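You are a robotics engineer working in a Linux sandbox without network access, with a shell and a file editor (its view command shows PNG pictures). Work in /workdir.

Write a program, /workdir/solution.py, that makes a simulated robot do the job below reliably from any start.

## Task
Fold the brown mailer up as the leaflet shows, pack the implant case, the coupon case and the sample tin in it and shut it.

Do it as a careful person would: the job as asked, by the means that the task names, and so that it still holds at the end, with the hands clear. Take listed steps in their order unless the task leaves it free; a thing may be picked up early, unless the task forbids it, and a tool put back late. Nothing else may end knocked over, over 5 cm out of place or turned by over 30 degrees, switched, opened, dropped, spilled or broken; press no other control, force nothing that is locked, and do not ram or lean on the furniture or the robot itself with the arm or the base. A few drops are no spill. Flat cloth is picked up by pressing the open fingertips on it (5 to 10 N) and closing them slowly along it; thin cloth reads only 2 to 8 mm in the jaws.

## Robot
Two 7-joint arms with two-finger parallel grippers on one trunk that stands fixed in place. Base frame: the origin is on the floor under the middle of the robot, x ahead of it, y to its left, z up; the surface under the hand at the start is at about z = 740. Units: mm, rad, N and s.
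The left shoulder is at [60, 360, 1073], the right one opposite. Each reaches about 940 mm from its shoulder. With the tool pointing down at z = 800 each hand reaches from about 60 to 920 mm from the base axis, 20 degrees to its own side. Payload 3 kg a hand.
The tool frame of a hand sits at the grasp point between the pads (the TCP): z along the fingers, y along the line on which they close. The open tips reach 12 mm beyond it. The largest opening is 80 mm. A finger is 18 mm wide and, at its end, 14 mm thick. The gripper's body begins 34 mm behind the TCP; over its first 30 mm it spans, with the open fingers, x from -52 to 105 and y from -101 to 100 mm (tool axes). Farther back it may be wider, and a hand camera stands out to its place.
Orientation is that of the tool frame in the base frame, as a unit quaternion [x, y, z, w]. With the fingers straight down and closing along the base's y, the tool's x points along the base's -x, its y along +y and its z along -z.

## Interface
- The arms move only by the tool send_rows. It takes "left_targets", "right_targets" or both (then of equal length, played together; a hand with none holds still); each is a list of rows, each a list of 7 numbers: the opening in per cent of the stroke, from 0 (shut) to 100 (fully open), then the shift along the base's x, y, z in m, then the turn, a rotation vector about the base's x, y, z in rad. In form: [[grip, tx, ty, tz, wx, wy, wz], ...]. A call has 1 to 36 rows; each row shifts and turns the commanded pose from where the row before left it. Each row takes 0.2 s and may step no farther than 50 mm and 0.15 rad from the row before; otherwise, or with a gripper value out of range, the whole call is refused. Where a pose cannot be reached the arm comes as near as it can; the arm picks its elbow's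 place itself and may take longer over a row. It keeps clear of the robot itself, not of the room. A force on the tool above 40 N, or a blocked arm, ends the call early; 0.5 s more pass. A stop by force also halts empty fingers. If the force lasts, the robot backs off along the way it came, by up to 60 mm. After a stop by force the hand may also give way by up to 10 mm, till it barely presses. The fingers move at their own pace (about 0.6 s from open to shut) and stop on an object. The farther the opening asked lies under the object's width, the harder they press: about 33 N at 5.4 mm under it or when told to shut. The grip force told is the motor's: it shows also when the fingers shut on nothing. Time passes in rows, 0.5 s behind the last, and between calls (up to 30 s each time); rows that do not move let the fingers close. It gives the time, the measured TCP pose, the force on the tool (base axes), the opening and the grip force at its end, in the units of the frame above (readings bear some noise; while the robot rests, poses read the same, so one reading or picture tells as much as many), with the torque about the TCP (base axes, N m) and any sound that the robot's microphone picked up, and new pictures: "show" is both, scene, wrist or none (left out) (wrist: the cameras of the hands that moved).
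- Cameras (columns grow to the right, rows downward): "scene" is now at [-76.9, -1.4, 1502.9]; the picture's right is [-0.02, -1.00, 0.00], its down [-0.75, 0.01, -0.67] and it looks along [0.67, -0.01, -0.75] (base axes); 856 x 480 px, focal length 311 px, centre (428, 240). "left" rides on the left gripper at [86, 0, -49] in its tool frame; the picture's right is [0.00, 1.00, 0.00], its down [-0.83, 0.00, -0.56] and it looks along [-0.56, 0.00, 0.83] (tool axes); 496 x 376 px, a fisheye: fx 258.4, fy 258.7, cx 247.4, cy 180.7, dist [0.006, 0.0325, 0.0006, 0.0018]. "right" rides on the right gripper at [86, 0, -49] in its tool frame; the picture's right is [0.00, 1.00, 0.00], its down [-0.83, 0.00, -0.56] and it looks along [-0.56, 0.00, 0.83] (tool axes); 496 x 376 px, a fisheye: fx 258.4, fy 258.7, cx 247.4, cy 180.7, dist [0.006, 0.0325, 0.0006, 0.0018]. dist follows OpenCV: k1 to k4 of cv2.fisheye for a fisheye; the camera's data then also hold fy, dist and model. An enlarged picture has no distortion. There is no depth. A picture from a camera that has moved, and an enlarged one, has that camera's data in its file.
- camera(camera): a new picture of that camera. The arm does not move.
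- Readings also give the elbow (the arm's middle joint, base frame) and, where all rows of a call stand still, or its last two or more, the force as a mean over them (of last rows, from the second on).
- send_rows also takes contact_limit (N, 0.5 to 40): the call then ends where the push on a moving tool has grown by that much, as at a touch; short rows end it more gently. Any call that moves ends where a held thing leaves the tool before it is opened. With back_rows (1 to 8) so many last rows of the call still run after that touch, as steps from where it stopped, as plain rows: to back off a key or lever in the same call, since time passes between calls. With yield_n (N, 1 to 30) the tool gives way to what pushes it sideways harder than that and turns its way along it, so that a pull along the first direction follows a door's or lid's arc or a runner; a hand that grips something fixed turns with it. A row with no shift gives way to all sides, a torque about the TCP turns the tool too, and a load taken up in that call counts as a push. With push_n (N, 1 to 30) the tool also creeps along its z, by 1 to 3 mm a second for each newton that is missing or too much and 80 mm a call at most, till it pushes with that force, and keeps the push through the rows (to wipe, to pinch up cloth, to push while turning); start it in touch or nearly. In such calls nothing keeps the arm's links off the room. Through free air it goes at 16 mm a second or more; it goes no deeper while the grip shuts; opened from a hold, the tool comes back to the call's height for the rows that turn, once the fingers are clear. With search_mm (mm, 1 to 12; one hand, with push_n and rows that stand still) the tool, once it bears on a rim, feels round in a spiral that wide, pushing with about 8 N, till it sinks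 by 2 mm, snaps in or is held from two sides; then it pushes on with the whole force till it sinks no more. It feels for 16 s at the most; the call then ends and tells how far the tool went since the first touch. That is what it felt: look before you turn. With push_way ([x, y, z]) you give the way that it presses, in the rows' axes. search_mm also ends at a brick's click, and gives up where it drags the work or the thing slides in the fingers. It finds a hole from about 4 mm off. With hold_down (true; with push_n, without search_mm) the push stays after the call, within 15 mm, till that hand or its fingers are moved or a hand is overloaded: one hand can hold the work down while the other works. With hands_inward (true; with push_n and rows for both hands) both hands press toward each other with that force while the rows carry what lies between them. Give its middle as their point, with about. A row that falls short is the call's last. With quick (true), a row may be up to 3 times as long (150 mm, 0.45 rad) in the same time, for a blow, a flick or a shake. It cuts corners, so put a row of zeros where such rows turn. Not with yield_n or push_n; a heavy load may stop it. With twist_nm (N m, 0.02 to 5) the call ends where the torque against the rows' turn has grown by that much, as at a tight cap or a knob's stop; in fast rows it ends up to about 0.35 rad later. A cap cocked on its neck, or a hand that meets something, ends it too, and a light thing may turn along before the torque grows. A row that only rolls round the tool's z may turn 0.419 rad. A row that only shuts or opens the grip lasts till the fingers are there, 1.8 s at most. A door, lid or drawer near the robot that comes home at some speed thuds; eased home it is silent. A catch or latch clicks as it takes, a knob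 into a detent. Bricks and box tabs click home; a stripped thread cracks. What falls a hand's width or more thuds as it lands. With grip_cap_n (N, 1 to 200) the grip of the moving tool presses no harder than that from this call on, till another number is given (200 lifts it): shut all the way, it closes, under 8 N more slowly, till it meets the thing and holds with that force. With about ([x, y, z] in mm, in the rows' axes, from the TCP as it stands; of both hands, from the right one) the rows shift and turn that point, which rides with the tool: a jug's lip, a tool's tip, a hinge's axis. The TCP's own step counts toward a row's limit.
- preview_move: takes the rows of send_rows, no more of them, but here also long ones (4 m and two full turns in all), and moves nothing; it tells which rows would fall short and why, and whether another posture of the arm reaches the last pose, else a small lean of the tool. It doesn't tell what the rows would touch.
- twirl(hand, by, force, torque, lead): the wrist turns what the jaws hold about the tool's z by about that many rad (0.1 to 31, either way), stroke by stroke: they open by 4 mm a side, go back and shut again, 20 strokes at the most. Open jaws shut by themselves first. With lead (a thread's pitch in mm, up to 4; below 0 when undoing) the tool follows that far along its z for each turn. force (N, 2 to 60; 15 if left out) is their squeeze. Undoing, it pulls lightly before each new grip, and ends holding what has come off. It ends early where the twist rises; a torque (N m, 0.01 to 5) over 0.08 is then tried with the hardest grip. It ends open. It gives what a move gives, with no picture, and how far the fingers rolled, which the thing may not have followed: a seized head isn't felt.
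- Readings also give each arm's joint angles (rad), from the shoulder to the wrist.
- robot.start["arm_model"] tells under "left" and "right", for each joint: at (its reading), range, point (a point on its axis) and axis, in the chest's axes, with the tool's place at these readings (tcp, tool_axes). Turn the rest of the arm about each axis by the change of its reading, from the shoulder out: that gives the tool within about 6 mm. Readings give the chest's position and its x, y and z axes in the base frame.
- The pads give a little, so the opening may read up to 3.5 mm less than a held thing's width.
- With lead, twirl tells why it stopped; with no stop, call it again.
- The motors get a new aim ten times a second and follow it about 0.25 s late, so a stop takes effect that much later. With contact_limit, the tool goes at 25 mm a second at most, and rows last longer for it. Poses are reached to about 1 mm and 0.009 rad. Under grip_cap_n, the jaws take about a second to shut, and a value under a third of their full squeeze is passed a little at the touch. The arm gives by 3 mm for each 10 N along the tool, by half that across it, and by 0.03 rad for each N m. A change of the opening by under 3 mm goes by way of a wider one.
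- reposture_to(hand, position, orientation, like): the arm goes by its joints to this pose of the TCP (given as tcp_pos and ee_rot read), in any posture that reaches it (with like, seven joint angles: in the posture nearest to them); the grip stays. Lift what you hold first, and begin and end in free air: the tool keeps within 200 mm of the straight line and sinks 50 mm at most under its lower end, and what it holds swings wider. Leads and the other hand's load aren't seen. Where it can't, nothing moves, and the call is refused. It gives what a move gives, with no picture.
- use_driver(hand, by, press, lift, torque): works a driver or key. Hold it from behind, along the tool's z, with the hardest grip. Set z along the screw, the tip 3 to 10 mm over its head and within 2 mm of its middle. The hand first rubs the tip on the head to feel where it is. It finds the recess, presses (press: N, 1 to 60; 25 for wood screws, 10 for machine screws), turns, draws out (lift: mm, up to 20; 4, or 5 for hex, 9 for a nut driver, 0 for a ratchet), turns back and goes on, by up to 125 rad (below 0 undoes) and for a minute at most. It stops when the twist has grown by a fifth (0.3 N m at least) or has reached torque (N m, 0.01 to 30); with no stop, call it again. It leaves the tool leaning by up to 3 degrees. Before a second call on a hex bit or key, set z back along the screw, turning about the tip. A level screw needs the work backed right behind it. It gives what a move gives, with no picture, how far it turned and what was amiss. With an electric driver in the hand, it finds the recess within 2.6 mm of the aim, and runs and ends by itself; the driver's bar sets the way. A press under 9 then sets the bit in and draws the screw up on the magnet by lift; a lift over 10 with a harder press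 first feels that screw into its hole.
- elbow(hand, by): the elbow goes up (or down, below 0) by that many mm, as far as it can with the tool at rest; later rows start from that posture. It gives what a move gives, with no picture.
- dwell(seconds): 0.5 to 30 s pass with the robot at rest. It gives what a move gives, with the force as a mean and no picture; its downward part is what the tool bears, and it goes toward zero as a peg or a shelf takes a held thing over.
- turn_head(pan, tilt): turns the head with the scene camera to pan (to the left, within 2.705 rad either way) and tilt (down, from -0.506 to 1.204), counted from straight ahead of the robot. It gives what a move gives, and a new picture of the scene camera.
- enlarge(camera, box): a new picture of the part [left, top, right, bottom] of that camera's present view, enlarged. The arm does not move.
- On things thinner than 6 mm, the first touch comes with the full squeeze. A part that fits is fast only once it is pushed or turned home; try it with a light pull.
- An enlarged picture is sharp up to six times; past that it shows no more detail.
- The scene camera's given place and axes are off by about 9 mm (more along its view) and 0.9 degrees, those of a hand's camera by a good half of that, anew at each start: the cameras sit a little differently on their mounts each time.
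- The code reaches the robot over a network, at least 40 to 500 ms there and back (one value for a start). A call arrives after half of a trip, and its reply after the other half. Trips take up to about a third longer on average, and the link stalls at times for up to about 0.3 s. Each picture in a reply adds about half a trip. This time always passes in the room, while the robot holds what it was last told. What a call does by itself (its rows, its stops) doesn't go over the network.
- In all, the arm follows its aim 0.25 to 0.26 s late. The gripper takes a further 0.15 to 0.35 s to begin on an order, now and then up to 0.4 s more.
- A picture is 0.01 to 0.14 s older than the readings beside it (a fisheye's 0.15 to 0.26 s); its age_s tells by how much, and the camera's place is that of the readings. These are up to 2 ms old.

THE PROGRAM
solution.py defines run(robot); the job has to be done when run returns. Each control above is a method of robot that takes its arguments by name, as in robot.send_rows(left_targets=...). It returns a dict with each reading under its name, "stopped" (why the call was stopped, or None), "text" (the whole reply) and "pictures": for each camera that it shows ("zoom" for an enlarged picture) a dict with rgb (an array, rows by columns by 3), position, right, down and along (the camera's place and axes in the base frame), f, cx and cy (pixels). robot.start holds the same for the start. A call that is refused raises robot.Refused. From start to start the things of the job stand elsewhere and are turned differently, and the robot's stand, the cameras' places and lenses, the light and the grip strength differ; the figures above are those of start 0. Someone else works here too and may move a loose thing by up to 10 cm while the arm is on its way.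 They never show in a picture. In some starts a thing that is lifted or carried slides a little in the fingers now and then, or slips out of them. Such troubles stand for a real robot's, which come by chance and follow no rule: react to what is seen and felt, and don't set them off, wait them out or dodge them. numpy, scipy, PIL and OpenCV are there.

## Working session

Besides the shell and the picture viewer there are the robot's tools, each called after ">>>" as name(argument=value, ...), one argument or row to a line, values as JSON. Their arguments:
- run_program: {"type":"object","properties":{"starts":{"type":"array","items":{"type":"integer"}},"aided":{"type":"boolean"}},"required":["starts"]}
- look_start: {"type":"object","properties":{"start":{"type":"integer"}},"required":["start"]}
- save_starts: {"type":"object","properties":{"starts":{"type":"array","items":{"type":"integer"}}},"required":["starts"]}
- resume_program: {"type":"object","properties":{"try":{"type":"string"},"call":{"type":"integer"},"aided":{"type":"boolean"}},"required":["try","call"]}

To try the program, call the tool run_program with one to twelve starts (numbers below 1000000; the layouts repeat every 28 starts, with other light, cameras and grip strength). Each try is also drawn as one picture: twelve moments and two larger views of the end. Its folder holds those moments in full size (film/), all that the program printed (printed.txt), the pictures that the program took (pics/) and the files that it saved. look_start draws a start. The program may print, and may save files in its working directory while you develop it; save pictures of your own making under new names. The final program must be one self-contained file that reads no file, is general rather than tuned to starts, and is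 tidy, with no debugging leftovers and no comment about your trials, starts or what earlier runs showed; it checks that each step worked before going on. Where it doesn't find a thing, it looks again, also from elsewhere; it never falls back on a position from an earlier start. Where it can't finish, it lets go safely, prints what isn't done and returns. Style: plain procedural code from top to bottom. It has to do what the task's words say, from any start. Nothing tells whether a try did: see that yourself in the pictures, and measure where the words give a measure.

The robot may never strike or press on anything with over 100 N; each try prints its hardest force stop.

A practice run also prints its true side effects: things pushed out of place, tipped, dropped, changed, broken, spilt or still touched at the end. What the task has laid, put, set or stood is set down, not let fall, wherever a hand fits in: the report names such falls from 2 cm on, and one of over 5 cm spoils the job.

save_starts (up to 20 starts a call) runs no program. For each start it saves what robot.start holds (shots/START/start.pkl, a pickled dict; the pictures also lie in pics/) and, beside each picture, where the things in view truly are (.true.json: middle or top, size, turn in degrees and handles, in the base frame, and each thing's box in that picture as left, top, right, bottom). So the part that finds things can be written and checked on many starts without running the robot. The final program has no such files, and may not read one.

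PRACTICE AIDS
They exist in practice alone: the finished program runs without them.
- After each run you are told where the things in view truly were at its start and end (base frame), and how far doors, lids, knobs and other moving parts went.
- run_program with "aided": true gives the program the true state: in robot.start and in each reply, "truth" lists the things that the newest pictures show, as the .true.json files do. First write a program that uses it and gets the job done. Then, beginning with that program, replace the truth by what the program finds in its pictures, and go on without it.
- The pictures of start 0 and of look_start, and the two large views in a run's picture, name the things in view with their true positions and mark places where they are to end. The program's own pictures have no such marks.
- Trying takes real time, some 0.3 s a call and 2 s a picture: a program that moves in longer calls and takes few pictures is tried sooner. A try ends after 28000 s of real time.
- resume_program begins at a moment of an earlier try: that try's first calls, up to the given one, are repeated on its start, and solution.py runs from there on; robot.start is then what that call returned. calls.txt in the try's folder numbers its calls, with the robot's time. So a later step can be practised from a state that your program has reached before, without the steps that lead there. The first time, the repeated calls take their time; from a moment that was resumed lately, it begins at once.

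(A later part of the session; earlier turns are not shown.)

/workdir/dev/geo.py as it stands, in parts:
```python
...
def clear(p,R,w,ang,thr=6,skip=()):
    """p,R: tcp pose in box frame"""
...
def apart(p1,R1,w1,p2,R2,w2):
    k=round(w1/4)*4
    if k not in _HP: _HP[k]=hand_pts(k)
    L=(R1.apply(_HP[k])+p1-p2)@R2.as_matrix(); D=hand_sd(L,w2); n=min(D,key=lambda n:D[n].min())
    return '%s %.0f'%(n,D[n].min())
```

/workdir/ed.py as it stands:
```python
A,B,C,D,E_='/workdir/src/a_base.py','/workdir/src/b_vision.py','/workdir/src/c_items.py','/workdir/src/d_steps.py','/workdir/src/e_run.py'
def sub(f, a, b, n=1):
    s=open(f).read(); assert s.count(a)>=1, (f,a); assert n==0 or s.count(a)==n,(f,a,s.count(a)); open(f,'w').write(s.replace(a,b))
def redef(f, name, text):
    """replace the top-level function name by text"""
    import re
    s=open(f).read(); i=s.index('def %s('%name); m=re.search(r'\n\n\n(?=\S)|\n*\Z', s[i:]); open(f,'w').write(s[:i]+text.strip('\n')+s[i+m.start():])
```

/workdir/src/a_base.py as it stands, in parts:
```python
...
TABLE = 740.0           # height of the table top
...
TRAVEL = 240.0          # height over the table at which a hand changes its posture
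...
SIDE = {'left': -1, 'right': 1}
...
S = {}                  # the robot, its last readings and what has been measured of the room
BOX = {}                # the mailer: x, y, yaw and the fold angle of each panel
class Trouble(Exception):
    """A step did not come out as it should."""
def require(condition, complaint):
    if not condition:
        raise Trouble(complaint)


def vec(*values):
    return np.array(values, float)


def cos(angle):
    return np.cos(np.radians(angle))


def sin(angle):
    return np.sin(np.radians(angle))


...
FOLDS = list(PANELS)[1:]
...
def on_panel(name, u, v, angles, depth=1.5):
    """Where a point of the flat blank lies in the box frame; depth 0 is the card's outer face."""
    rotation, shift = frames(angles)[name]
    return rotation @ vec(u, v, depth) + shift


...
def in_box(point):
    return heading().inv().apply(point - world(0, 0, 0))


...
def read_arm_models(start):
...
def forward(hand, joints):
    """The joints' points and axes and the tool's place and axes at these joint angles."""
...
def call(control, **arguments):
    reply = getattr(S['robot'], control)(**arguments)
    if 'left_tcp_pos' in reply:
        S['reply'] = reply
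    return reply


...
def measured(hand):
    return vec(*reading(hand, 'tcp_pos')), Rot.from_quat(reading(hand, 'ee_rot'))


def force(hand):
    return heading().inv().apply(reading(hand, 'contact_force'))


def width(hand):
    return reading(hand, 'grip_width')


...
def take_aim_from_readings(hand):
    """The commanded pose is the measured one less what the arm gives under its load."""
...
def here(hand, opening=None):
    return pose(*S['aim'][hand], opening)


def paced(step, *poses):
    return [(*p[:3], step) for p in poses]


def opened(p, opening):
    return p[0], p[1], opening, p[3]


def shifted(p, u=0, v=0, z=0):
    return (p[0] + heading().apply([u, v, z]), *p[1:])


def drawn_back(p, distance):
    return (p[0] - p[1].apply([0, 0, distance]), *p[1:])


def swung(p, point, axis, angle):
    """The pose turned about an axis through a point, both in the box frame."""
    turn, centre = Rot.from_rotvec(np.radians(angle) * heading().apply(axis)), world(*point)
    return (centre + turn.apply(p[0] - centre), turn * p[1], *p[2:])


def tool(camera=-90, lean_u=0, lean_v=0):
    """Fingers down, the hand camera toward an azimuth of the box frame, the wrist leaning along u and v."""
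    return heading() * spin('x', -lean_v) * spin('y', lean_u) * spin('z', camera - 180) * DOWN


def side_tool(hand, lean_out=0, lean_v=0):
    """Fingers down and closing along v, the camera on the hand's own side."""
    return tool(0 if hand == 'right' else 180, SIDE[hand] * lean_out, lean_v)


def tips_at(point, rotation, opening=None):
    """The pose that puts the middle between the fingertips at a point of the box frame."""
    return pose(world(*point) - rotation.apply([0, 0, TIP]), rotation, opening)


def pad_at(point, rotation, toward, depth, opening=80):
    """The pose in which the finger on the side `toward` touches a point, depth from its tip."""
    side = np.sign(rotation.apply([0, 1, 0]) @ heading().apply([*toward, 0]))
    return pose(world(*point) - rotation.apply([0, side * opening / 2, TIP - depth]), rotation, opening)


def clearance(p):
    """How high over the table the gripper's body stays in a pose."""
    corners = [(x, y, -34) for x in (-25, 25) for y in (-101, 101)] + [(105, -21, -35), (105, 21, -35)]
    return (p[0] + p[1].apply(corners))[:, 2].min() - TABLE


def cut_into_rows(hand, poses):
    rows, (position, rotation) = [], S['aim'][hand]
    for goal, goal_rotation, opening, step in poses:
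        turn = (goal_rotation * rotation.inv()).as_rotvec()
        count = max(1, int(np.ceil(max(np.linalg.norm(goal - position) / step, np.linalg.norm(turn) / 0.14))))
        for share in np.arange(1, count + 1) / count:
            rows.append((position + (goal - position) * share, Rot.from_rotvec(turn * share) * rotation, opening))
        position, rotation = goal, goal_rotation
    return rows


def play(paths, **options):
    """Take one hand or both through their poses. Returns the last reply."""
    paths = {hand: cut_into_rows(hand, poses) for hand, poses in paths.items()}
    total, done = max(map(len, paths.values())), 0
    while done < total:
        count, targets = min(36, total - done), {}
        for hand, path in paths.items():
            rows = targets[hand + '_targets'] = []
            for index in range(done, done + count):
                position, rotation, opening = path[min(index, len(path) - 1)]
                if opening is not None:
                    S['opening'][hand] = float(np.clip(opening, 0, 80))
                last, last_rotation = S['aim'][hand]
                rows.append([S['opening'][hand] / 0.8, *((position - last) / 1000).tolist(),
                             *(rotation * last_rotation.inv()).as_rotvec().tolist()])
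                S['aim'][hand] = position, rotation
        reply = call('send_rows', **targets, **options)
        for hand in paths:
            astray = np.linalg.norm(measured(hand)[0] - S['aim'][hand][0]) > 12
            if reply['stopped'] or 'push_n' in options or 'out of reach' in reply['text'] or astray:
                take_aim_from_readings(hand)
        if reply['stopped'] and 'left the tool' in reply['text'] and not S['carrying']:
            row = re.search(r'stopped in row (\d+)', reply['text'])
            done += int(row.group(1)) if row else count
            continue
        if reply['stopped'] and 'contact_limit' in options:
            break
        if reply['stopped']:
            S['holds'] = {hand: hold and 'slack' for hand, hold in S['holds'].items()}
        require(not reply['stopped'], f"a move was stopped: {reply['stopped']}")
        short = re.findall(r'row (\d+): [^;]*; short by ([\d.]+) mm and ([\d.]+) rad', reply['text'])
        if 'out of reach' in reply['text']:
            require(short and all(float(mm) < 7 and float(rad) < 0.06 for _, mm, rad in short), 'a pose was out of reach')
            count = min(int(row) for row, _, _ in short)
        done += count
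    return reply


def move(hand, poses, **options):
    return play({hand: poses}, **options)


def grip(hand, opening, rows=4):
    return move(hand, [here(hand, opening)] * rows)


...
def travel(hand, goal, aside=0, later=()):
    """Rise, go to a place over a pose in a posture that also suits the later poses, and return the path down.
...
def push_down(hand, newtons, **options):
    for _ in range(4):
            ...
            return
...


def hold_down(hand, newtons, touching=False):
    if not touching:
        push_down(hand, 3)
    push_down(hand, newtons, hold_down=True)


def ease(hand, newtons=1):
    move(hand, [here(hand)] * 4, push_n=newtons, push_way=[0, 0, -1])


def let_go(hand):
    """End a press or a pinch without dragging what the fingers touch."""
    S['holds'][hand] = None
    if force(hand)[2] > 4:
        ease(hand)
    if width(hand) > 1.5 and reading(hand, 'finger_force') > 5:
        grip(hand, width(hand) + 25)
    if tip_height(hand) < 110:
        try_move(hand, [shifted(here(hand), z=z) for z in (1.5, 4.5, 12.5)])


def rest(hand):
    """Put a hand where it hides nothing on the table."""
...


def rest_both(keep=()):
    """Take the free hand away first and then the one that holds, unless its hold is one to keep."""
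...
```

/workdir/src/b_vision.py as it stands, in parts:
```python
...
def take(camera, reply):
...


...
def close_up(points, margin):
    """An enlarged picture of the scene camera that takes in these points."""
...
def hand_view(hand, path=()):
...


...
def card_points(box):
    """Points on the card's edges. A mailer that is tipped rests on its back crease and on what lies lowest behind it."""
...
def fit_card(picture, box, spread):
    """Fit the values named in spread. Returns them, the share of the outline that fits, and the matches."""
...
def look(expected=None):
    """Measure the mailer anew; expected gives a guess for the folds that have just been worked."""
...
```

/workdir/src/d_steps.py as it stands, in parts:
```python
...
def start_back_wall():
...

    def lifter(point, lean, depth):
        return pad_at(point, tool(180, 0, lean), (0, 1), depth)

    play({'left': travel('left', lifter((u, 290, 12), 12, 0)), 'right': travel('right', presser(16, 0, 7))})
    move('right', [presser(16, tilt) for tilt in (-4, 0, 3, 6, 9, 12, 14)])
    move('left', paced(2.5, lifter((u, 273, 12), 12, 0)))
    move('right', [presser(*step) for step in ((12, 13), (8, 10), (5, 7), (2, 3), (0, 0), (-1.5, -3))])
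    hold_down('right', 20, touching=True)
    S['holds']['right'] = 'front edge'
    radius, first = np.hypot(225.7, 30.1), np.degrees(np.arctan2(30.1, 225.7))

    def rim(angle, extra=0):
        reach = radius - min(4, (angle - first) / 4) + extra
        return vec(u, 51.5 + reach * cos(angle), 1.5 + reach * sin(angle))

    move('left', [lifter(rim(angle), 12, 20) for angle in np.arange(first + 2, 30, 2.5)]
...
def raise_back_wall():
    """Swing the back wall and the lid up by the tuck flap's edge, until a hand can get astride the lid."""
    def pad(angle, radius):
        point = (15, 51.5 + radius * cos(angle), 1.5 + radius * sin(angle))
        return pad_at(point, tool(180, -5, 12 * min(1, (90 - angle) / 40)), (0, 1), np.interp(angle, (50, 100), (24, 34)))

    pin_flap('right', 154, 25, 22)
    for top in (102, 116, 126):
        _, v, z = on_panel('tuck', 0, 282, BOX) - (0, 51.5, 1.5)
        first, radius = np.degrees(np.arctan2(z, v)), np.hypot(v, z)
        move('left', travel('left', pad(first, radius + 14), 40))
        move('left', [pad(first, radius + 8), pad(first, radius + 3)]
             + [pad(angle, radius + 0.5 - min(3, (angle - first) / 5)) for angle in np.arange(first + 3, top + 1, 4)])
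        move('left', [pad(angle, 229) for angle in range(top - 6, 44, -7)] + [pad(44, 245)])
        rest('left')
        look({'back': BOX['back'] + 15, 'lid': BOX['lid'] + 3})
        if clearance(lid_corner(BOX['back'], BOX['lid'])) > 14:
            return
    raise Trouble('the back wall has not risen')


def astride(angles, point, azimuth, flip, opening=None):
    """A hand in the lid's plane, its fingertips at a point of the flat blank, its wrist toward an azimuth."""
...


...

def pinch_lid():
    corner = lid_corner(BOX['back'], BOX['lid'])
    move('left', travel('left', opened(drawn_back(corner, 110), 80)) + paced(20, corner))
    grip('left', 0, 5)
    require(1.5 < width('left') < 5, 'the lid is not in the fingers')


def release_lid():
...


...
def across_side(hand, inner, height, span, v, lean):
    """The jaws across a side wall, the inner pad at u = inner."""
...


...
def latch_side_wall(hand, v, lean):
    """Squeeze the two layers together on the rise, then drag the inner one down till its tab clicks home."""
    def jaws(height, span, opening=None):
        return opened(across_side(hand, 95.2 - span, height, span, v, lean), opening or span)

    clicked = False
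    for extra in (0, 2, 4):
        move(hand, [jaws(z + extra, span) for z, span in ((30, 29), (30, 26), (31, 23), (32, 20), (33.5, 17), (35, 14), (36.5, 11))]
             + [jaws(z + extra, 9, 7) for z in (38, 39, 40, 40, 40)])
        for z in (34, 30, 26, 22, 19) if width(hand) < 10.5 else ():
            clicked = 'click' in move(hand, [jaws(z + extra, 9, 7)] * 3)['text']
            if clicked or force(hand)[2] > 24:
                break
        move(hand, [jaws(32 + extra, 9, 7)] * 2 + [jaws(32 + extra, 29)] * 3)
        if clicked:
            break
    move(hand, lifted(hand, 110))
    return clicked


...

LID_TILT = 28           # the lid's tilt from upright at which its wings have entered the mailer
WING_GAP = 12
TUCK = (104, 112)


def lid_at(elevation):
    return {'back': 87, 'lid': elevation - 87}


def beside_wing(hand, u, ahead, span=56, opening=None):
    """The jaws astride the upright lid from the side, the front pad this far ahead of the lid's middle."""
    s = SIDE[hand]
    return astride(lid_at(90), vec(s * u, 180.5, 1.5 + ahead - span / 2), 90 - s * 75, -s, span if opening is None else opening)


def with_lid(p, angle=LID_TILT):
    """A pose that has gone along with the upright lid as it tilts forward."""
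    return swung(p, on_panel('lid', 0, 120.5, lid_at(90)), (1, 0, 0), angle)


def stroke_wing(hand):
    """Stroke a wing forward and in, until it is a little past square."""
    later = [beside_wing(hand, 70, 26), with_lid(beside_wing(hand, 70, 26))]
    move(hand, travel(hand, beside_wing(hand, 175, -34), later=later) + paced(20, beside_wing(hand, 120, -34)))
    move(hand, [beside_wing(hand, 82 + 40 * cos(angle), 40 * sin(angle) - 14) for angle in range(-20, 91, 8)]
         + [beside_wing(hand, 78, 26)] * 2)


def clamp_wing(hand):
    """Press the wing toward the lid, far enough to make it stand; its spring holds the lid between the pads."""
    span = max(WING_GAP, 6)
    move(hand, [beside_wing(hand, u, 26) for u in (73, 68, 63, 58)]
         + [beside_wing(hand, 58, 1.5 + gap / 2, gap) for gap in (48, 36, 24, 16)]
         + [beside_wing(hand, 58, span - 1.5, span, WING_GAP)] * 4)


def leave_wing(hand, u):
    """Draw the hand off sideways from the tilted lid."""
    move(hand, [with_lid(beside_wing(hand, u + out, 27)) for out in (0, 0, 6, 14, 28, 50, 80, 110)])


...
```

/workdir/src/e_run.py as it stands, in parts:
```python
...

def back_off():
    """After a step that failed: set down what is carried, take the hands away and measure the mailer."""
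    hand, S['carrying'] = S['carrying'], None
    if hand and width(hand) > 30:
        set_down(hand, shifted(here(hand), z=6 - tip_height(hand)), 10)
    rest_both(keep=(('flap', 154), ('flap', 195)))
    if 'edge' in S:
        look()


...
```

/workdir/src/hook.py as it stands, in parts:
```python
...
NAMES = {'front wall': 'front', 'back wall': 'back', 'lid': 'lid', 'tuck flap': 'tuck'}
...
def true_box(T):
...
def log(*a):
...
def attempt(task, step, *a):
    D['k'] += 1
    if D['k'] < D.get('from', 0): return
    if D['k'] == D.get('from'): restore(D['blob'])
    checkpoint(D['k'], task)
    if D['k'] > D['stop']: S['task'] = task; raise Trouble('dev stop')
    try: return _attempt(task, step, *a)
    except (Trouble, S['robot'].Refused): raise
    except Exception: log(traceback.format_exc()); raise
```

```bash
cd /workdir; ls runs/101_start0/film runs/101_start7/film; for r in 095_start3 ; do grep -e roll_side -e stand_side runs/$r/joints.txt | tail -12; done; for r in runs/098* runs/101*; do n=$(sed -n '/^== step 15/,/^== step 16/p' $r/log.txt | grep roll_side | head -1 | cut -d' ' -f1); [ -n "$n" ] && echo $r $(grep "^$n " $r/joints.txt); done
```

```text
runs/101_start0/film:
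00_0s.png
01_28s.png
02_52s.png
03_86s.png
04_118s.png
05_156s.png
06_198s.png
07_248s.png
08_313s.png
09_416s.png
10_515s.png
11_604s.png

runs/101_start7/film:
00_0s.png
01_39s.png
02_76s.png
03_116s.png
04_170s.png
05_243s.png
06_338s.png
07_474s.png
08_657s.png
09_771s.png
10_903s.png
11_1036s.png
runs/098_start10 #275 roll_side_wall room 57 L [28, 19, 3, 137, 69, 24, -122] R [27, 20, 6, 133, -5, 26, 37]
runs/098_start11 #277 roll_side_wall room 60 L [23, 20, 8, 135, 65, 23, -120] R [26, 21, 7, 132, -5, 27, 35]
runs/098_start12 #302 roll_side_wall room 62 L [23, 20, 8, 135, 66, 23, -121] R [27, 21, 5, 132, -4, 27, 35]
runs/098_start13 #257 roll_side_wall room 57 L [25, 19, 6, 135, 65, 25, -122] R [27, 20, 6, 133, -5, 26, 39]
runs/098_start3 #261 roll_side_wall room 59 L [26, 19, 5, 135, 65, 25, -122] R [26, 20, 7, 134, -5, 26, 39]
runs/098_start4 #279 roll_side_wall room 57 L [26, 19, 5, 136, 68, 24, -121] R [27, 21, 6, 133, -5, 26, 36]
runs/098_start5 #294 roll_side_wall room 62 L [24, 19, 7, 136, 67, 24, -122] R [27, 21, 6, 133, -5, 26, 36]
runs/098_start7 #275 roll_side_wall room 59 L [26, 19, 4, 136, 68, 25, -122] R [27, 21, 6, 133, -5, 27, 37]
runs/098_start8 #274 roll_side_wall room 60 L [25, 19, 6, 136, 66, 24, -121] R [27, 20, 6, 134, -5, 26, 37]
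runs/098_start9 #287 roll_side_wall room 58 L [24, 19, 7, 136, 67, 24, -121] R [27, 20, 6, 133, -5, 27, 37]
runs/101_start0 #276 roll_side_wall room 61 L [17, 21, 13, 134, 61, 23, -119] R [26, 21, 6, 133, -5, 27, 38]
runs/101_start1 #302 roll_side_wall room 59 L [26, 19, 6, 137, 68, 24, -122] R [27, 20, 6, 134, -5, 26, 38]
runs/101_start10 #312 roll_side_wall room 60 L [26, 19, 5, 137, 69, 23, -122] R [27, 20, 6, 133, -5, 26, 35]
runs/101_start11 #276 roll_side_wall room 60 L [27, 19, 4, 136, 68, 24, -121] R [27, 21, 6, 132, -5, 27, 35]
runs/101_start12 #305 roll_side_wall room 60 L [23, 19, 7, 136, 66, 24, -121] R [26, 21, 6, 132, -5, 27, 36]
runs/101_start2 #282 roll_side_wall room 58 L [22, 20, 8, 135, 64, 25, -121] R [27, 20, 6, 133, -5, 26, 39]
runs/101_start3 #258 roll_side_wall room 59 L [23, 19, 8, 136, 64, 25, -122] R [26, 20, 7, 134, -5, 26, 39]
runs/101_start4 #284 roll_side_wall room 61 L [25, 19, 5, 136, 67, 24, -121] R [27, 21, 6, 132, -5, 27, 35]
runs/101_start5 #293 roll_side_wall room 59 L [19, 20, 10, 135, 61, 25, -121] R [27, 21, 6, 133, -5, 27, 40]
runs/101_start6 #297 roll_side_wall room 60 L [25, 19, 6, 136, 68, 24, -121] R [27, 21, 6, 132, -5, 27, 35]
runs/101_start7 #281 roll_side_wall room 60 L [23, 20, 7, 135, 64, 24, -121] R [27, 21, 6, 133, -5, 27, 38]
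runs/101_start8 #291 roll_side_wall room 60 L [24, 19, 6, 136, 66, 25, -122] R [27, 20, 6, 134, -5, 26, 38]grep: runs/095_start3/joints.txt: No such file or directory
```

```bash
cd /workdir; cat > dev/x6.py <<'EOF'
def run(robot):
    S.clear()
    S.update(robot=robot, reply=robot.start, aim={}, carrying=None, items={}, packed=[], holds=dict.fromkeys(SIDE), mount={camera: np.zeros(6) for camera in ('scene', *SIDE)})
    BOX.update(dict.fromkeys(FOLDS, 0), x=501, y=-1, yaw=-92)
    S['opening'] = {hand: min(80, width(hand)) for hand in SIDE}
    read_arm_models(robot.start)
    for hand in SIDE: take_aim_from_readings(hand)
    rest_both()
    S['scene'] = take('scene', call('turn_head', pan=0, tilt=0.7))
    def rep(hand, p, q):
        call('reposture_to', hand=hand, position=(p[0]+(0,0,100)).tolist(), orientation=p[1].as_quat().tolist(), like=np.radians(q).tolist())
        take_aim_from_readings(hand); move(hand, paced(20, p))
    def down(angle, radius):
        inner = 86.7 - radius * cos(angle) - 1.5 * sin(angle)
        return across_side('right', inner, 70.5 - radius * sin(angle) + 1.5 * cos(angle), 95.5 - inner, 0, 0)
    rep('left', tips_at((-84, 0, 76), side_tool('left', 28), 48), [17,21,13,134,61,23,-119])
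    rep('right', shifted(down(0, 36), u=40), [26,21,6,133,-5,27,38])
    move('right', paced(10, down(0, 36)))
    call('enlarge', camera='scene', box=[228, 100, 628, 324])
    try:
        for a in range(0, 41, 8): move('right', [down(a, 36)])
        for a in range(46, 65, 6): move('right', [down(a, 44)])
        move('right', [down(46, 44)])
        call('enlarge', camera='scene', box=[228, 100, 628, 324])
        move('right', paced(4, shifted(down(46, 44), u=-60)), contact_limit=5)
        call('enlarge', camera='scene', box=[228, 100, 628, 324])
    except (Trouble, robot.Refused) as e: log(e)
EOF
./mk hook extra=dev/x6.py
```

```text
(no output)
```

>>> run_program(
  starts=[0],
  aided=true,
)

```text
start 0: the program ran to its end; ended at 34 s after 23 calls; force stops 0; side effects: none; picture: runs/102_start0/film.png
truly, at the start (base frame, mm): brown mailer middle [605.0, -52.0, 741.0], turned -137.0 degrees; implant case middle [514.0, 335.0, 749.0], turned -148.0 degrees; brown mailer inside top [608.0, -55.0, 743.0], turned -137.0 degrees; coupon case middle [526.0, -368.0, 748.0], turned -28.0 degrees; sample tin middle [550.0, -275.0, 749.0], turned -90.0 degrees; brown mailer left front ear middle [631.0, 87.0, 741.0], turned to -0.0 degrees (shut 90.0, open 0.0); brown mailer front wall middle [547.0, 11.0, 741.0], turned to 0.0 degrees (shut 90.0, open 0.0); brown mailer left outer wall middle [699.0, 35.0, 741.0], turned to -0.0 degrees (shut 90.0, open 0.0); brown mailer left wall top middle [727.0, 61.0, 741.0], turned to -0.0 degrees (shut 90.0, open 0.0); brown mailer right lid wing middle [642.0, -249.0, 741.0], turned to 0.0 degrees (shut 90.0, open 0.0); brown mailer left inner wall middle [754.0, 86.0, 741.0], turned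 to -0.0 degrees (shut 90.0, open 0.0); brown mailer right back ear middle [580.0, -190.0, 741.0], turned to 0.0 degrees (shut 90.0, open 0.0); brown mailer right front ear middle [465.0, -66.0, 741.0], turned to -0.0 degrees (shut 90.0, open 0.0); brown mailer left back ear middle [746.0, -37.0, 741.0], turned to 0.0 degrees (shut 90.0, open 0.0); brown mailer tuck flap middle [776.0, -236.0, 741.0], turned to -0.0 degrees (shut 90.0, open 0.0); brown mailer lid middle [721.0, -177.0, 741.0], turned to -0.0 degrees (shut 90.0, open 0.0)
truly, at the end (base frame, mm): brown mailer middle [605.0, -52.0, 741.0], turned -137.0 degrees; implant case middle [514.0, 335.0, 749.0], turned -148.0 degrees; brown mailer inside top [608.0, -55.0, 743.0], turned -137.0 degrees; coupon case middle [526.0, -368.0, 748.0], turned -28.0 degrees; sample tin middle [550.0, -275.0, 749.0], turned -90.0 degrees; brown mailer right front ear middle [465.0, -66.0, 741.0], turned to -0.0 degrees (shut 90.0, open 0.0); brown mailer front wall middle [547.0, 11.0, 741.0], turned to 0.0 degrees (shut 90.0, open 0.0); brown mailer right outer wall middle [512.0, -139.0, 741.0], turned to -0.0 degrees (shut 90.0, open 0.0); brown mailer right wall top middle [484.0, -164.0, 741.0], turned to -0.0 degrees (shut 90.0, open 0.0); brown mailer left front ear middle [631.0, 87.0, 741.0], turned to -0.0 degrees (shut 90.0, open 0.0); brown mailer right inner wall middle [457.0, -189.0, 741.0], turned to -0.0 degrees (shut 90.0, open 0.0); brown mailer right back ear middle [580.0, -190.0, 741.0], turned to 0.0 degrees (shut 90.0, open 0.0); brown mailer back wall middle [664.0, -115.0, 741.0], turned to -0.0 degrees (shut 90.0, open 0.0); brown mailer left outer wall middle [699.0, 35.0, 741.0], turned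 to -0.0 degrees (shut 90.0, open 0.0); brown mailer left wall top middle [727.0, 61.0, 741.0], turned to -0.0 degrees (shut 90.0, open 0.0); brown mailer left back ear middle [746.0, -37.0, 741.0], turned to 0.0 degrees (shut 90.0, open 0.0)
truly, parts that move: brown mailer left front ear turns from 90 (shut) to 0 (open) degrees: -0 at the start, -0 to -0 on the way, -0 at the end; brown mailer front wall turns from 90 (shut) to 0 (open) degrees: 0 at the start, 0 to 0 on the way, 0 at the end; brown mailer left outer wall turns from 90 (shut) to 0 (open) degrees: -0 at the start, -0 to -0 on the way, -0 at the end; brown mailer left wall top turns from 90 (shut) to 0 (open) degrees: -0 at the start, -0 to -0 on the way, -0 at the end; brown mailer right lid wing turns from 90 (shut) to 0 (open) degrees: 0 at the start, 0 to 0 on the way, 0 at the end; brown mailer left inner wall turns from 90 (shut) to 0 (open) degrees: -0 at the start, -0 to -0 on the way, -0 at the end; brown mailer right back ear turns from 90 (shut) to 0 (open) degrees: 0 at the start, 0 to 0 on the way, 0 at the end; brown mailer right front ear turns from 90 (shut) to 0 (open) degrees: -0 at the start, -0 to -0 on the way, -0 at the end
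```

```bash
cd /workdir; cut -c1-260 runs/102_start0/log.txt | tail -19; tail -16 runs/102_start0/joints.txt | cut -c1-120 | sed -n '1p;8p;$p'; ls runs/102_start0/pics | grep png
```

```text
#5 t=11 rep:1764  |l [-83.8   0.2  77. ] F[-0.4 -0.7  0.1] w47.8 |r [401.1 -57.3 247.8] F[ 0.5  0.  -0.5] w80.0
#6 t=13 rep:1763 repost |l [-84.   -0.1  76.9] F[-0.6  1.7 -0.4] w47.8 |r [112.4  -0.2 171.8] F[ 0.4 -1.  -0.3] w80.0
#7 t=15 rep:1764  |l [-83.9  -0.1  76.9] F[ 0.  -0.6  0. ] w47.8 |r [113.2   0.7  71.9] F[-0.1  0.6  0.2] w45.0
#8 t=16 run:1770  |l [-83.8   0.   76.9] F[ 0.5  0.5 -1.1] w47.8 |r [73.1  0.2 71.8] F[ 0.1 -0.2 -0.5] w45.0
#9 t=16 run:1771 enlarg 
#10 t=18 run:1773  |l [-83.8  -0.1  76.9] F[-0.3  0.1  0.3] w47.8 |r [73.3  0.3 72. ] F[-0.4  0.6 -0.8] w45.0
#11 t=18 run:1773  |l [-83.8  -0.1  76.9] F[0.6 0.6 0.1] w47.8 |r [73.6  0.2 66.7] F[ 0.4 -0.3 -0.6] w45.0
#12 t=20 run:1773  |l [-83.8  -0.1  76.9] F[-0.4 -0.  -0.2] w47.8 |r [73.6  0.3 62.1] F[-0.   0.3 -0.1] w43.8
#13 t=21 run:1773  |l [-83.9  -0.1  76.9] F[ 0.6 -0.3  0.3] w47.8 |r [74.7  0.2 57.1] F[ 0.1 -0.9  0.5] w41.9
#14 t=23 run:1773  |l [-83.9   0.   76.9] F[-0.2  0.1  0. ] w47.8 |r [76.1  0.3 53. ] F[ 0.1 -0.6 -0.3] w40.3
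#15 t=24 run:1773  |l [-83.9   0.   76.9] F[ 0.4 -0.3  0.1] w47.8 |r [77.2  0.2 48.7] F[ 0.3 -1.   0.2] w36.8
#16 t=25 run:1774  |l [-83.9  -0.1  76.9] F[-1.1 -0.2 -0.2] w47.8 |r [75.7  0.2 39.8] F[ 0.2  0.6 -0.1] w40.2
#17 t=27 run:1774  |l [-83.9  -0.1  76.9] F[-0.5 -0.4 -0.4] w47.8 |r [77.4 -0.1 37. ] F[ 0.3 -0.8  0.6] w37.3
#18 t=28 run:1774  |l [-83.9  -0.1  76.9] F[-0.2  0.6  0.5] w47.8 |r [79.7  0.2 33.2] F[-0.3  0.5  0.5] w33.2
#19 t=29 run:1774  |l [-83.9   0.   76.9] F[-0.3 -0.2 -0.9] w47.8 |r [81.1 -0.6 31.8] F[ 1.  -0.7  0.7] w29.3
#20 t=30 run:1775  |l [-83.8   0.   76.9] F[ 0.4 -0.3  0.7] w47.8 |r [75.6 -0.7 40.4] F[ 0.  -0.4  0.9] w40.5
#21 t=30 run:1776 enlarg 
#22 t=34 run:1777  |l [-85.6   0.3  76.7] F[ 0.2 -0.6 -0.4] w47.8 |r [36.4 -0.3 39.7] F[ 0.2  0.1 -0.3] w40.5 > ["stopped in row 12 (right hand): the force on the tool changed by as much as was asked (hand on the other arm); the commanded pose now lies on the 
#23 t=34 run:1778 enlarg 
#5 rep room 368 L [13, 21, 17, 135, 58, 22, -118] R [31, -32, -38, 155, -24, 53, 13]
#13 run room 65 L [13, 21, 17, 135, 58, 22, -118] R [28, 23, 4, 132, -4, 25, 38]
#22 run room 34 L [12, 21, 17, 135, 58, 23, -118] R [31, 28, 5, 127, -4, 25, 41]
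000_left.png
000_right.png
000_scene.png
003_scene.png
011_zoom.png
025_zoom.png
027_zoom.png
```

```bash
cd /workdir; cat > /tmp/a.py <<'EOF'
import glob,re
for d in sorted(glob.glob('runs/098*')+glob.glob('runs/101*')):
    t=open(d+'/log.txt').read()
    out=[]
    for st,h in ((14,'l'),(15,'r')):
        m=re.search(r'== step %d .*?(?=== step|\Z)'%st,t,re.S)
        if not m: continue
        L=m.group(0).split('\n')
        def g(l):
            m=re.search(r'\|%s \[(.*?)\] F\[(.*?)\] w([\d.]+)'%h,l); return [float(x) for x in m.group(1).split()],[float(x) for x in m.group(2).split()],float(m.group(3))
        ro=[l for l in L if 'roll_side' in l]
        la=[l for l in L if 'latch_side' in l]
        if len(ro)<2 or not la: continue
        p,F,w=g(ro[1]); s='down F%s w%.1f |'%(F,w)
        first=la[0].split()[2]
        s+=' sq '+' '.join('%.1f'%g(l)[2] for l in la if l.split()[2]==first)
        s+=' click '+' '.join('z%.0f F%.0f'%(g(l)[0][2],g(l)[1][2]) for l in la if 'click' in l)
        e=[l for l in L if 'share' in l]
        out.append(s)
    print(d[5:].ljust(12),'  ||  '.join(o.ljust(62) for o in out))
EOF
python3 - < /tmp/a.py
```

```text
098_start10  down F[1.4, 1.5, 0.4] w30.0 | sq 9.8 click z30 F12              ||  down F[-1.7, 0.5, 0.1] w30.0 | sq 9.4 click z32 F14           
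098_start11  down F[2.0, 1.5, 1.3] w30.0 | sq 9.5 click z31 F12              ||  down F[-1.0, -0.6, 1.0] w29.2 | sq 13.5 10.7 9.2 click z34 F13
098_start12  down F[1.3, 0.1, 1.0] w29.6 | sq 9.2 click z32 F16              ||  down F[-1.5, -1.2, 0.9] w29.3 | sq 15.5 9.6 click z30 F16     
098_start13  down F[2.4, 0.4, 0.2] w30.3 | sq 9.3 click z32 F13              ||  down F[-1.4, 1.2, 2.2] w29.5 | sq 9.6 click z32 F12           
098_start2   
098_start3   down F[2.3, -0.2, 0.0] w29.9 | sq 9.8 click z30 F13             ||  down F[-1.4, 1.1, 0.7] w28.0 | sq 9.0 click z32 F22           
098_start4   down F[1.6, 1.0, 2.2] w29.9 | sq 9.1 click z28 F15              ||  down F[-1.5, -1.0, 1.2] w29.2 | sq 9.4 click z32 F23          
098_start5   down F[1.0, 0.2, 0.2] w29.4 | sq 9.0 click z31 F25              ||  down F[-2.6, -0.9, 0.2] w27.9 | sq 9.5 click z30 F15          
098_start6   
098_start7   down F[0.8, 0.2, 1.7] w30.0 | sq 8.8 click z32 F24              ||  down F[-1.2, -0.4, 0.0] w29.4 | sq 9.4 click z30 F18          
098_start8   down F[1.6, 0.6, 1.9] w30.3 | sq 9.9 click z31 F12              ||  down F[-0.8, 0.2, 1.3] w29.9 | sq 14.3 9.9 click z28 F9       
098_start9   down F[-0.2, 0.8, 0.9] w29.1 | sq 9.3 click z32 F16             ||  down F[-1.0, 0.2, 1.5] w29.4 | sq 9.3 click z30 F20           
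101_start0   down F[1.1, 0.2, 1.7] w30.3 | sq 9.3 click z29 F18            
101_start1   down F[0.2, 0.2, 0.8] w30.1 | sq 14.9 9.4 click z32 F10         ||  down F[-1.0, 0.5, 2.8] w29.5 | sq 14.6 9.5 click z31 F8       
101_start10  down F[0.4, 1.0, 1.9] w29.8 | sq 9.9 click z30 F11              ||  down F[-2.0, -0.1, -0.2] w30.0 | sq 9.4 click z29 F8          
101_start11  down F[1.6, -0.6, 1.2] w30.3 | sq 9.5 click z30 F11             ||  down F[-0.0, -0.1, 0.6] w29.4 | sq 16.0 12.6 10.3 click z31 F12
101_start12  down F[1.5, -0.1, 1.2] w29.8 | sq 9.1 click z28 F17             ||  down F[0.9, 0.5, 2.2] w28.0 | sq 9.3 click z30 F10            
101_start2   down F[0.9, 0.2, 1.2] w29.2 | sq 9.0 click z33 F20              ||  down F[-1.2, -0.3, 1.0] w30.4 | sq 9.3 click z25 F9           
101_start3   down F[1.1, 1.5, 1.1] w29.2 | sq 9.6 click z32 F18              ||  down F[-2.0, 0.0, 2.0] w29.1 | sq 9.3 click z31 F13           
101_start4   down F[2.1, 0.2, 1.1] w29.0 | sq 9.3 click z30 F24              ||  down F[-1.8, -0.4, 0.5] w27.7 | sq 9.2 click z31 F13          
101_start5   down F[1.4, 1.6, -0.2] w30.2 | sq 9.4 click z31 F23             ||  down F[-1.5, 0.7, 0.6] w30.0 | sq 9.4 click z32 F14           
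101_start6   down F[1.2, -0.5, 2.4] w29.1 | sq 15.7 11.8 9.6 click z34 F13   ||  down F[-2.6, 1.1, 0.7] w30.2 | sq 16.5 13.5 11.9 click        
101_start7   down F[1.1, 0.5, 1.5] w29.0 | sq 9.3 click z31 F24              ||  down F[1.2, 0.6, 3.1] w27.5 | sq 9.3 click z31 F20            
101_start8   down F[1.4, -0.3, 1.3] w28.0 | sq 9.3 click z28 F8              ||  down F[-0.1, 2.2, 0.9] w28.5 | sq 12.7 10.0 click z26 F12     
```

```bash
cd /workdir; cat > /tmp/e.py <<'EOF'
exec(open('ed.py').read())
redef(A,'cut_into_rows','''
def cut_into_rows(hand, poses):
    """Poses that lie one row apart. After a mishap a hand goes slowly wherever it could meet the mailer."""
    rows, (position, rotation) = [], S['aim'][hand]
    for goal, goal_rotation, opening, step in poses:
        if S['wary'] and goal[2] < TABLE + TRAVEL - 20:
            step = min(step, 8)
        turn = (goal_rotation * rotation.inv()).as_rotvec()
        count = int(max(np.linalg.norm(goal - position) / step, np.linalg.norm(turn) / 0.14) * 0.999) + 1
        for share in np.arange(1, count + 1) / count:
            rows.append((position + (goal - position) * share, Rot.from_rotvec(turn * share) * rotation, opening, step))
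        position, rotation = goal, goal_rotation
    return rows


def send(paths, count, options):
    """Send the first rows of each hand's path in one call."""
    targets = {}
    for hand, path in paths.items():
        rows = targets[hand + '_targets'] = []
        for position, rotation, opening, _ in (path + path[-1:] * count)[:count]:
            if opening is not None:
                S['opening'][hand] = float(np.clip(opening, 0, 80))
            last, last_rotation = S['aim'][hand]
            rows.append([S['opening'][hand] / 0.8, *((position - last) / 1000).tolist(),
                         *(rotation * last_rotation.inv()).as_rotvec().tolist()])
            S['aim'][hand] = position, rotation
    reply = call('send_rows', **targets, **options)
    for hand in paths:
        astray = np.linalg.norm(measured(hand)[0] - S['aim'][hand][0]) > 12
        if reply['stopped'] or 'push_n' in options or 'out of reach' in reply['text'] or astray:
            take_aim_from_readings(hand)
    return reply
''')
redef(A,'play','''
def play(paths, **options):
    """Take one hand or both through their poses. Returns the last reply.

    The move goes on after a jolt to a hand that only holds, and after card has sprung out of the fingers.
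    """
    hitches = 0
    while True:
        paths = {hand: cut_into_rows(hand, poses) for hand, poses in paths.items()}
        total = max(map(len, paths.values()))
        done = min(36, total)
        reply = send(paths, done, options)
        stop = reply['stopped'] or ''
        jolted = [hand for hand in SIDE if hand not in paths and S['holds'][hand] and f'({hand} hand)' in stop]
        if hitches < 2 and (jolted or 'left the tool' in stop and not S['carrying']):
            for hand in jolted:
                take_aim_from_readings(hand)
                if S['press'][hand]:
                    hold_down(hand, S['press'][hand])
            row = re.search(r'in row (\\d+)', stop)
            hitches, done = hitches + 1, int(row.group(1)) - 1 if row else done
        elif stop and 'contact_limit' in options:
            return reply
        elif stop:
            S['holds'] = {hand: hold and 'slack' for hand, hold in S['holds'].items()}
            raise Trouble(f'a move was stopped ({stop})')
        elif 'out of reach' in reply['text']:
            short = re.findall(r'row (\\d+): [^;]*; short by ([\\d.]+) mm and ([\\d.]+) rad', reply['text'])
            require(short and all(float(mm) < 7 and float(rad) < 0.06 for _, mm, rad in short), 'a pose was out of reach')
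            done = min(int(row) for row, _, _ in short)
        if done >= total:
            return reply
        paths = {hand: path[min(done, len(path) - 1):] for hand, path in paths.items()}
''')
redef(A,'hold_down','''
def hold_down(hand, newtons, touching=False):
    if not touching:
        push_down(hand, 3)
    push_down(hand, newtons, hold_down=True)
    S['press'][hand] = newtons
''')
redef(A,'ease','''
def ease(hand, newtons=1):
    S['press'][hand] = 0
    move(hand, [here(hand)] * 4, push_n=newtons, push_way=[0, 0, -1])
''')
sub(A,"    S['holds'][hand] = None\n    if force","    S['holds'][hand], S['press'][hand] = None, 0\n    if force")
sub(E_,"    S['task'] = task\n","    S['task'], S['wary'] = task, False\n")
sub(E_,"            back_off()\n","            S['wary'] = True\n            back_off()\n")
sub(E_,"""holds=dict.fromkeys(SIDE),
             mount""","""wary=False,
             holds=dict.fromkeys(SIDE), press=dict.fromkeys(SIDE, 0), mount""")
sub(D,"for extra in (0, 2, 4):","for extra in (0, 2, 4, 5, 5, 5, 5, 5):")
# lid
redef(D,'lid_corner','''
def lid_corner(back, lid, along=0):
    """A hand astride the lid's left corner, so many mm along from the wing toward the tuck flap."""
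    return astride({'back': back, 'lid': lid}, vec(-75.6 + along * sin(140), 197.1 - along * cos(140), 1.5), 140, -1)
''')
redef(D,'pinch_lid','''
def pinch_lid(along=0):
    corner = lid_corner(BOX['back'], BOX['lid'], along)
    require(clearance(corner) > 5 and BOX['back'] + BOX['lid'] < 105, 'the lid is not where a hand can take it')
    move('left', travel('left', opened(drawn_back(corner, 110), 80)) + paced(20, corner))
    grip('left', 0, 5)
    require(1.5 < width('left') < 5, 'the lid is not in the fingers')
''')
s=open(D).read(); i=s.index('LID_TILT = 28')
s=s[:i]+'''LID_TILT = 28           # the lid's tilt from upright at which its wings have entered the mailer


def lid_at(elevation):
    return {'back': 87, 'lid': elevation - 87}


def beside_wing(hand, u, ahead, span=56, opening=None):
    """The jaws astride the upright lid from the side, the front pad this far ahead of the lid's middle."""
    s = SIDE[hand]
    return astride(lid_at(90), vec(s * u, 180.5, 1.5 + ahead - span / 2), 90 - s * 75, -s, span if opening is None else opening)


def with_lid(p, angle=LID_TILT):
    """A pose that has gone along with the upright lid as it tilts forward."""
    return swung(p, on_panel('lid', 0, 120.5, lid_at(90)), (1, 0, 0), angle)


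def on_right_wall(u, z):
    """The right hand nearly level, so that its fingers bear on the wall's top outside the lid's way."""
    return tips_at((u, -8, z), tool(180, 80), 48)


def stroke_wing(hand):
    """Stroke a wing forward and in, until it is a little past square."""
    later = [beside_wing(hand, 70, 26), with_lid(beside_wing(hand, 70, 26))] + [on_right_wall(88, 81)] * (hand == 'right')
    move(hand, travel(hand, beside_wing(hand, 175, -34), later=later) + paced(20, beside_wing(hand, 120, -34)))
    move(hand, [beside_wing(hand, 82 + 40 * cos(angle), 40 * sin(angle) - 14) for angle in range(-20, 91, 8)]
         + [beside_wing(hand, 78, 26)] * 2)
    require(abs(force(hand)[0]) < 8, f'the {hand} wing did not give')


def leave_wing(hand, u):
    """Draw the hand off sideways from the tilted lid."""
    move(hand, [with_lid(beside_wing(hand, u + out, 27)) for out in (0, 0, 6, 14, 28, 50, 80, 110)])


def fold_wings():
    """Stand the lid up, pinch the right wing flat against it, and guide the left wing into the mailer.

    The left wing is bent no more than it needs, since its spring helps to keep the lid down.
    """
    rest_both()
    look({'lid': BOX['lid'], 'right wing': BOX['right wing']})
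    pinch_lid(13)
    move('left', [lid_corner(*angles, 13) for angles in np.linspace((BOX['back'], BOX['lid']), (87, 3), 16)])
    BOX.update({'lid': -10, 'right wing': 30})
    S['holds']['left'] = 'lid'
    stroke_wing('right')
    move('right', [beside_wing('right', u, 26) for u in (73, 68, 63, 58)]
         + [beside_wing('right', 58, 1.5 + gap / 2, gap) for gap in (48, 36, 24, 16)] + [beside_wing('right', 58, 4.5, 6, 0)] * 4)
    require(4 < width('right') < 9, 'the right wing is not folded')
    BOX['right wing'] = 103
    S['holds'].update(left=None, right='lid')
    release_lid()
    stroke_wing('left')
    play({hand: [with_lid(here(hand), angle) for angle in np.linspace(3, LID_TILT, 10)] for hand in SIDE})
    leave_wing('left', 78)


def round_tuck(elevation, fold, lean, depth):
    """One fingertip on the bent tuck flap, depth from its crease, and the other pad behind the lid."""
    angles = {**lid_at(elevation), 'tuck': fold}
    front, crease = on_panel('tuck', -5, 220 + depth, angles, 0), on_panel('lid', -5, 220, angles, 0)
    closing = vec(0, cos(lean), sin(lean))
    span = np.linalg.solve(np.c_[closing[1:], (cos(elevation), sin(elevation))], (crease - front)[1:])[0] + 1
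    return tips_at(front + closing * span / 2, tool(180, 0, -lean), span)


def on_lid(elevation, lean):
    return opened(pad_at(on_panel('lid', -5, 186, lid_at(elevation), 0), tool(180, 0, -lean), (0, 1), 0, 46), 48)


def bend_tuck():
    """Bend the tuck flap of the tilted lid forward and keep it between the left hand's fingers."""
    crease = on_panel('lid', -5, 220, lid_at(90))

    def behind(fold):
        point = crease + 44 * vec(0, cos(90 + fold), sin(90 + fold))
        return with_lid(tips_at(point + (0, 22 + 14 * np.clip((95 - fold) / 15, 0, 1), 0), tool(180), 44))

    move('left', travel('left', drawn_back(behind(-25), 45), 90, [behind(90), on_lid(180, -4)]) + paced(20, behind(-25)))
    move('left', [behind(fold) for fold in range(-15, 100, 8)] + [round_tuck(90 + LID_TILT, 104, LID_TILT, 44)] * 2)


def tuck_in():
    """The right hand goes from the wing to hold the mailer down, and the left one leads the tuck flap in."""
    require(S['holds']['right'] == 'lid', 'the lid has left the hand')
    bend_tuck()
    move('right', [opened(here('right'), 56)] * 2)
    leave_wing('right', 58)
    move('right', paced(20, on_right_wall(140, 92)) + paced(10, on_right_wall(88, 90), on_right_wall(88, 85)))
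    hold_down('right', 10)
    S['holds']['right'] = 'top'
    move('left', [round_tuck(e, np.interp(e, (120, 135), (104, 116)), np.interp(e, (118, 150), (LID_TILT, 20)),
                             44 - 0.8 * max(0, e - 138)) for e in range(120, 151, 3)])
    move('left', [on_lid(elevation, min(19, 173 - elevation)) for elevation in range(153, 178, 3)])
    move('left', [on_lid(180, -4), on_lid(182, -4)])
    call('dwell', seconds=6)


def check_lid():
    """Measure the lid's slope from the side, with the hands clear of it."""
    rest_both()
    look({'lid': 91, 'tuck': 89, 'left wing': 90, 'right wing': 100})
    picture = hand_view('left', travel('left', tips_at((-230, 0, 120), side_tool('left', 20), 80)))
    rest('left')
    box, share, _ = fit_card(picture, {**BOX, **lid_at(178)}, {'x': 3, 'y': 3, 'yaw': 1.5, 'lid': 10})
    return box['back'] + box['lid'] if share > 0.5 else 0


def shut_lid():
    fold_wings()
    tuck_in()
    check_lid()
'''
open(D,'w').write(s)
EOF
python3 - < /tmp/e.py
cat > dev/x4.py <<'EOF'
def spy2(tag):
    close_up(card_points(BOX), 60); out=[]
    for t in D['truth']:
        if 'now' in t and any(k in t['name'] for k in ('lid','tuck','front wall','back wall')): out.append('%s=%.1f'%(short(NAMES[t['name'].replace('brown mailer ','')]),t['now']))
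        if t['name']=='brown mailer': out.append('box%s yaw%.0f'%(in_box(vec(*t['centre']))[:2],t['yaw']-BOX['yaw']))
    log('   SPY',tag,*out)
def after(name):
    f=globals()[name]
    def g(*a):
        r=f(*a); spy2('%s %s -> %s %s'%(name,a,r,'%.2f/%d'%D['share'] if r else '')); return r
    globals()[name]=g
for _n in ('stroke_wing','leave_wing','bend_tuck','tuck_in','check_lid'): after(_n)
EOF
cat > dev/x5.py <<'EOF'
_restore=restore
def restore(blob):
    _restore(blob)
    for h in SIDE: take_aim_from_readings(h); S['opening'][h]=min(80,width(h))
    S['holds']=dict.fromkeys(SIDE); S['wary']=False
    rest_both()
    S['scene'] = take('scene', call('turn_head', pan=0, tilt=0.9))
    T=true_box(D['truth']); log(T)
    BOX.update({k:v for k,v in T.items() if k in BOX})
EOF
cat dev/x4.py dev/x5.py > dev/x45.py; ./mk resume 098_start13 21 extra=dev/x45.py; tail -5 runs/083_start13/calls.txt | cut -c1-200; sed -n '357,361p' runs/083_start13/calls.txt | cut -c1-160
```

```text
098_start13 call 346 shut the lid
415 670.3 s reposture_to
416 671.7 s send_rows
417 674.9 s reposture_to
418 685.5 s dwell
419 685.6 s enlarge
357 573.4 s send_rows
358 576.3 s reposture_to
359 576.4 s enlarge
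360 577.5 s send_rows
361 580.7 s reposture_to
```

>>> resume_program(
  try="083_start13",
  call=359,
  aided=true,
)

```text
start 13: the program ran to its end; ended at 692 s after 50 calls; force stops 0; side effects: none; picture: runs/103_start13/film.png
truly, at the start (base frame, mm): brown mailer middle [507.0, 42.0, 741.0], turned -115.0 degrees; implant case middle [521.0, 401.0, 749.0], turned -108.0 degrees; brown mailer inside top [511.0, 40.0, 743.0], turned -115.0 degrees; coupon case middle [466.0, -266.0, 748.0], turned -75.0 degrees; sample tin middle [633.0, -331.0, 749.0], turned -96.0 degrees; brown mailer left wall top middle [577.0, 193.0, 741.0], turned to -0.0 degrees (shut 90.0, open 0.0); brown mailer left inner wall middle [592.0, 226.0, 741.0], turned to -0.0 degrees (shut 90.0, open 0.0); brown mailer left outer wall middle [561.0, 158.0, 741.0], turned to -0.0 degrees (shut 90.0, open 0.0); brown mailer left back ear middle [631.0, 109.0, 741.0], turned to 0.0 degrees (shut 90.0, open 0.0); brown mailer left front ear middle [478.0, 180.0, 741.0], turned to -0.0 degrees (shut 90.0, open 0.0); brown mailer left lid wing middle [706.0, 68.0, 741.0], turned to 0.0 degrees (shut 90.0, open 0.0); brown mailer right lid wing middle [616.0, -127.0, 741.0], turned to 0.0 degrees (shut 90.0, open 0.0); brown mailer back wall middle [585.0, 6.0, 741.0], turned to -0.0 degrees (shut 90.0, open 0.0); brown mailer front wall middle [429.0, 78.0, 741.0], turned to 0.0 degrees (shut 90.0, open 0.0); brown mailer lid middle [662.0, -30.0, 741.0], turned to -0.0 degrees (shut 90.0, open 0.0); brown mailer right back ear middle [536.0, -96.0, 741.0], turned to 0.0 degrees (shut 90.0, open 0.0)
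truly, at the end (base frame, mm): brown mailer middle [502.0, 6.0, 741.0], turned -92.0 degrees; brown mailer left wall top middle [505.0, 96.0, 811.0], turned to 86.6 degrees (shut 90.0, open 0.0); brown mailer right wall top middle [498.0, -84.0, 811.0], turned to 84.8 degrees (shut 90.0, open 0.0); brown mailer left front ear middle [473.0, 97.0, 777.0], turned to 89.4 degrees (shut 90.0, open 0.0); brown mailer left outer wall middle [506.0, 99.0, 776.0], turned to 89.6 degrees (shut 90.0, open 0.0); brown mailer left inner wall middle [505.0, 92.0, 777.0], turned to 92.8 degrees (shut 90.0, open 0.0); brown mailer left lid wing middle [512.0, 88.0, 783.0], turned to 89.1 degrees (shut 90.0, open 0.0); brown mailer right front ear middle [465.0, -83.0, 777.0], turned to 89.6 degrees (shut 90.0, open 0.0); brown mailer right outer wall middle [498.0, -88.0, 776.0], turned to 89.6 degrees (shut 90.0, open 0.0); brown mailer right inner wall middle [498.0, -81.0, 777.0], turned to 94.6 degrees (shut 90.0, open 0.0); brown mailer right lid wing middle [506.0, -71.0, 784.0], turned to 103.2 degrees (shut 90.0, open 0.0); brown mailer lid middle [507.0, 6.0, 808.0], turned to 95.9 degrees (shut 90.0, open 0.0)
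truly, parts that move: brown mailer left wall top turns from 90 (shut) to 0 (open) degrees: -0 at the start, -0.5 to 97.9 on the way, 86.6 at the end; brown mailer left inner wall turns from 90 (shut) to 0 (open) degrees: -0 at the start, -0 to 110.9 on the way, 92.8 at the end; brown mailer left outer wall turns from 90 (shut) to 0 (open) degrees: -0 at the start, -1.6 to 90.4 on the way, 89.6 at the end; brown mailer left back ear turns from 90 (shut) to 0 (open) degrees: 0 at the start, -2.4 to 141.3 on the way, 89.4 at the end; brown mailer left front ear turns from 90 (shut) to 0 (open) degrees: -0 at the start, -28.6 to 172 on the way, 89.4 at the end; brown mailer left lid wing turns from 90 (shut) to 0 (open) degrees: 0 at the start, -1.8 to 103.5 on the way, 89.1 at the end; brown mailer right lid wing turns from 90 (shut) to 0 (open) degrees: 0 at the start, 0 to 172 on the way, 103.2 at the end; brown mailer back wall turns from 90 (shut) to 0 (open) degrees: -0 at the start, -2 to 137.1 on the way, 86.7 at the end
The mailer is folded, packed and shut.
```

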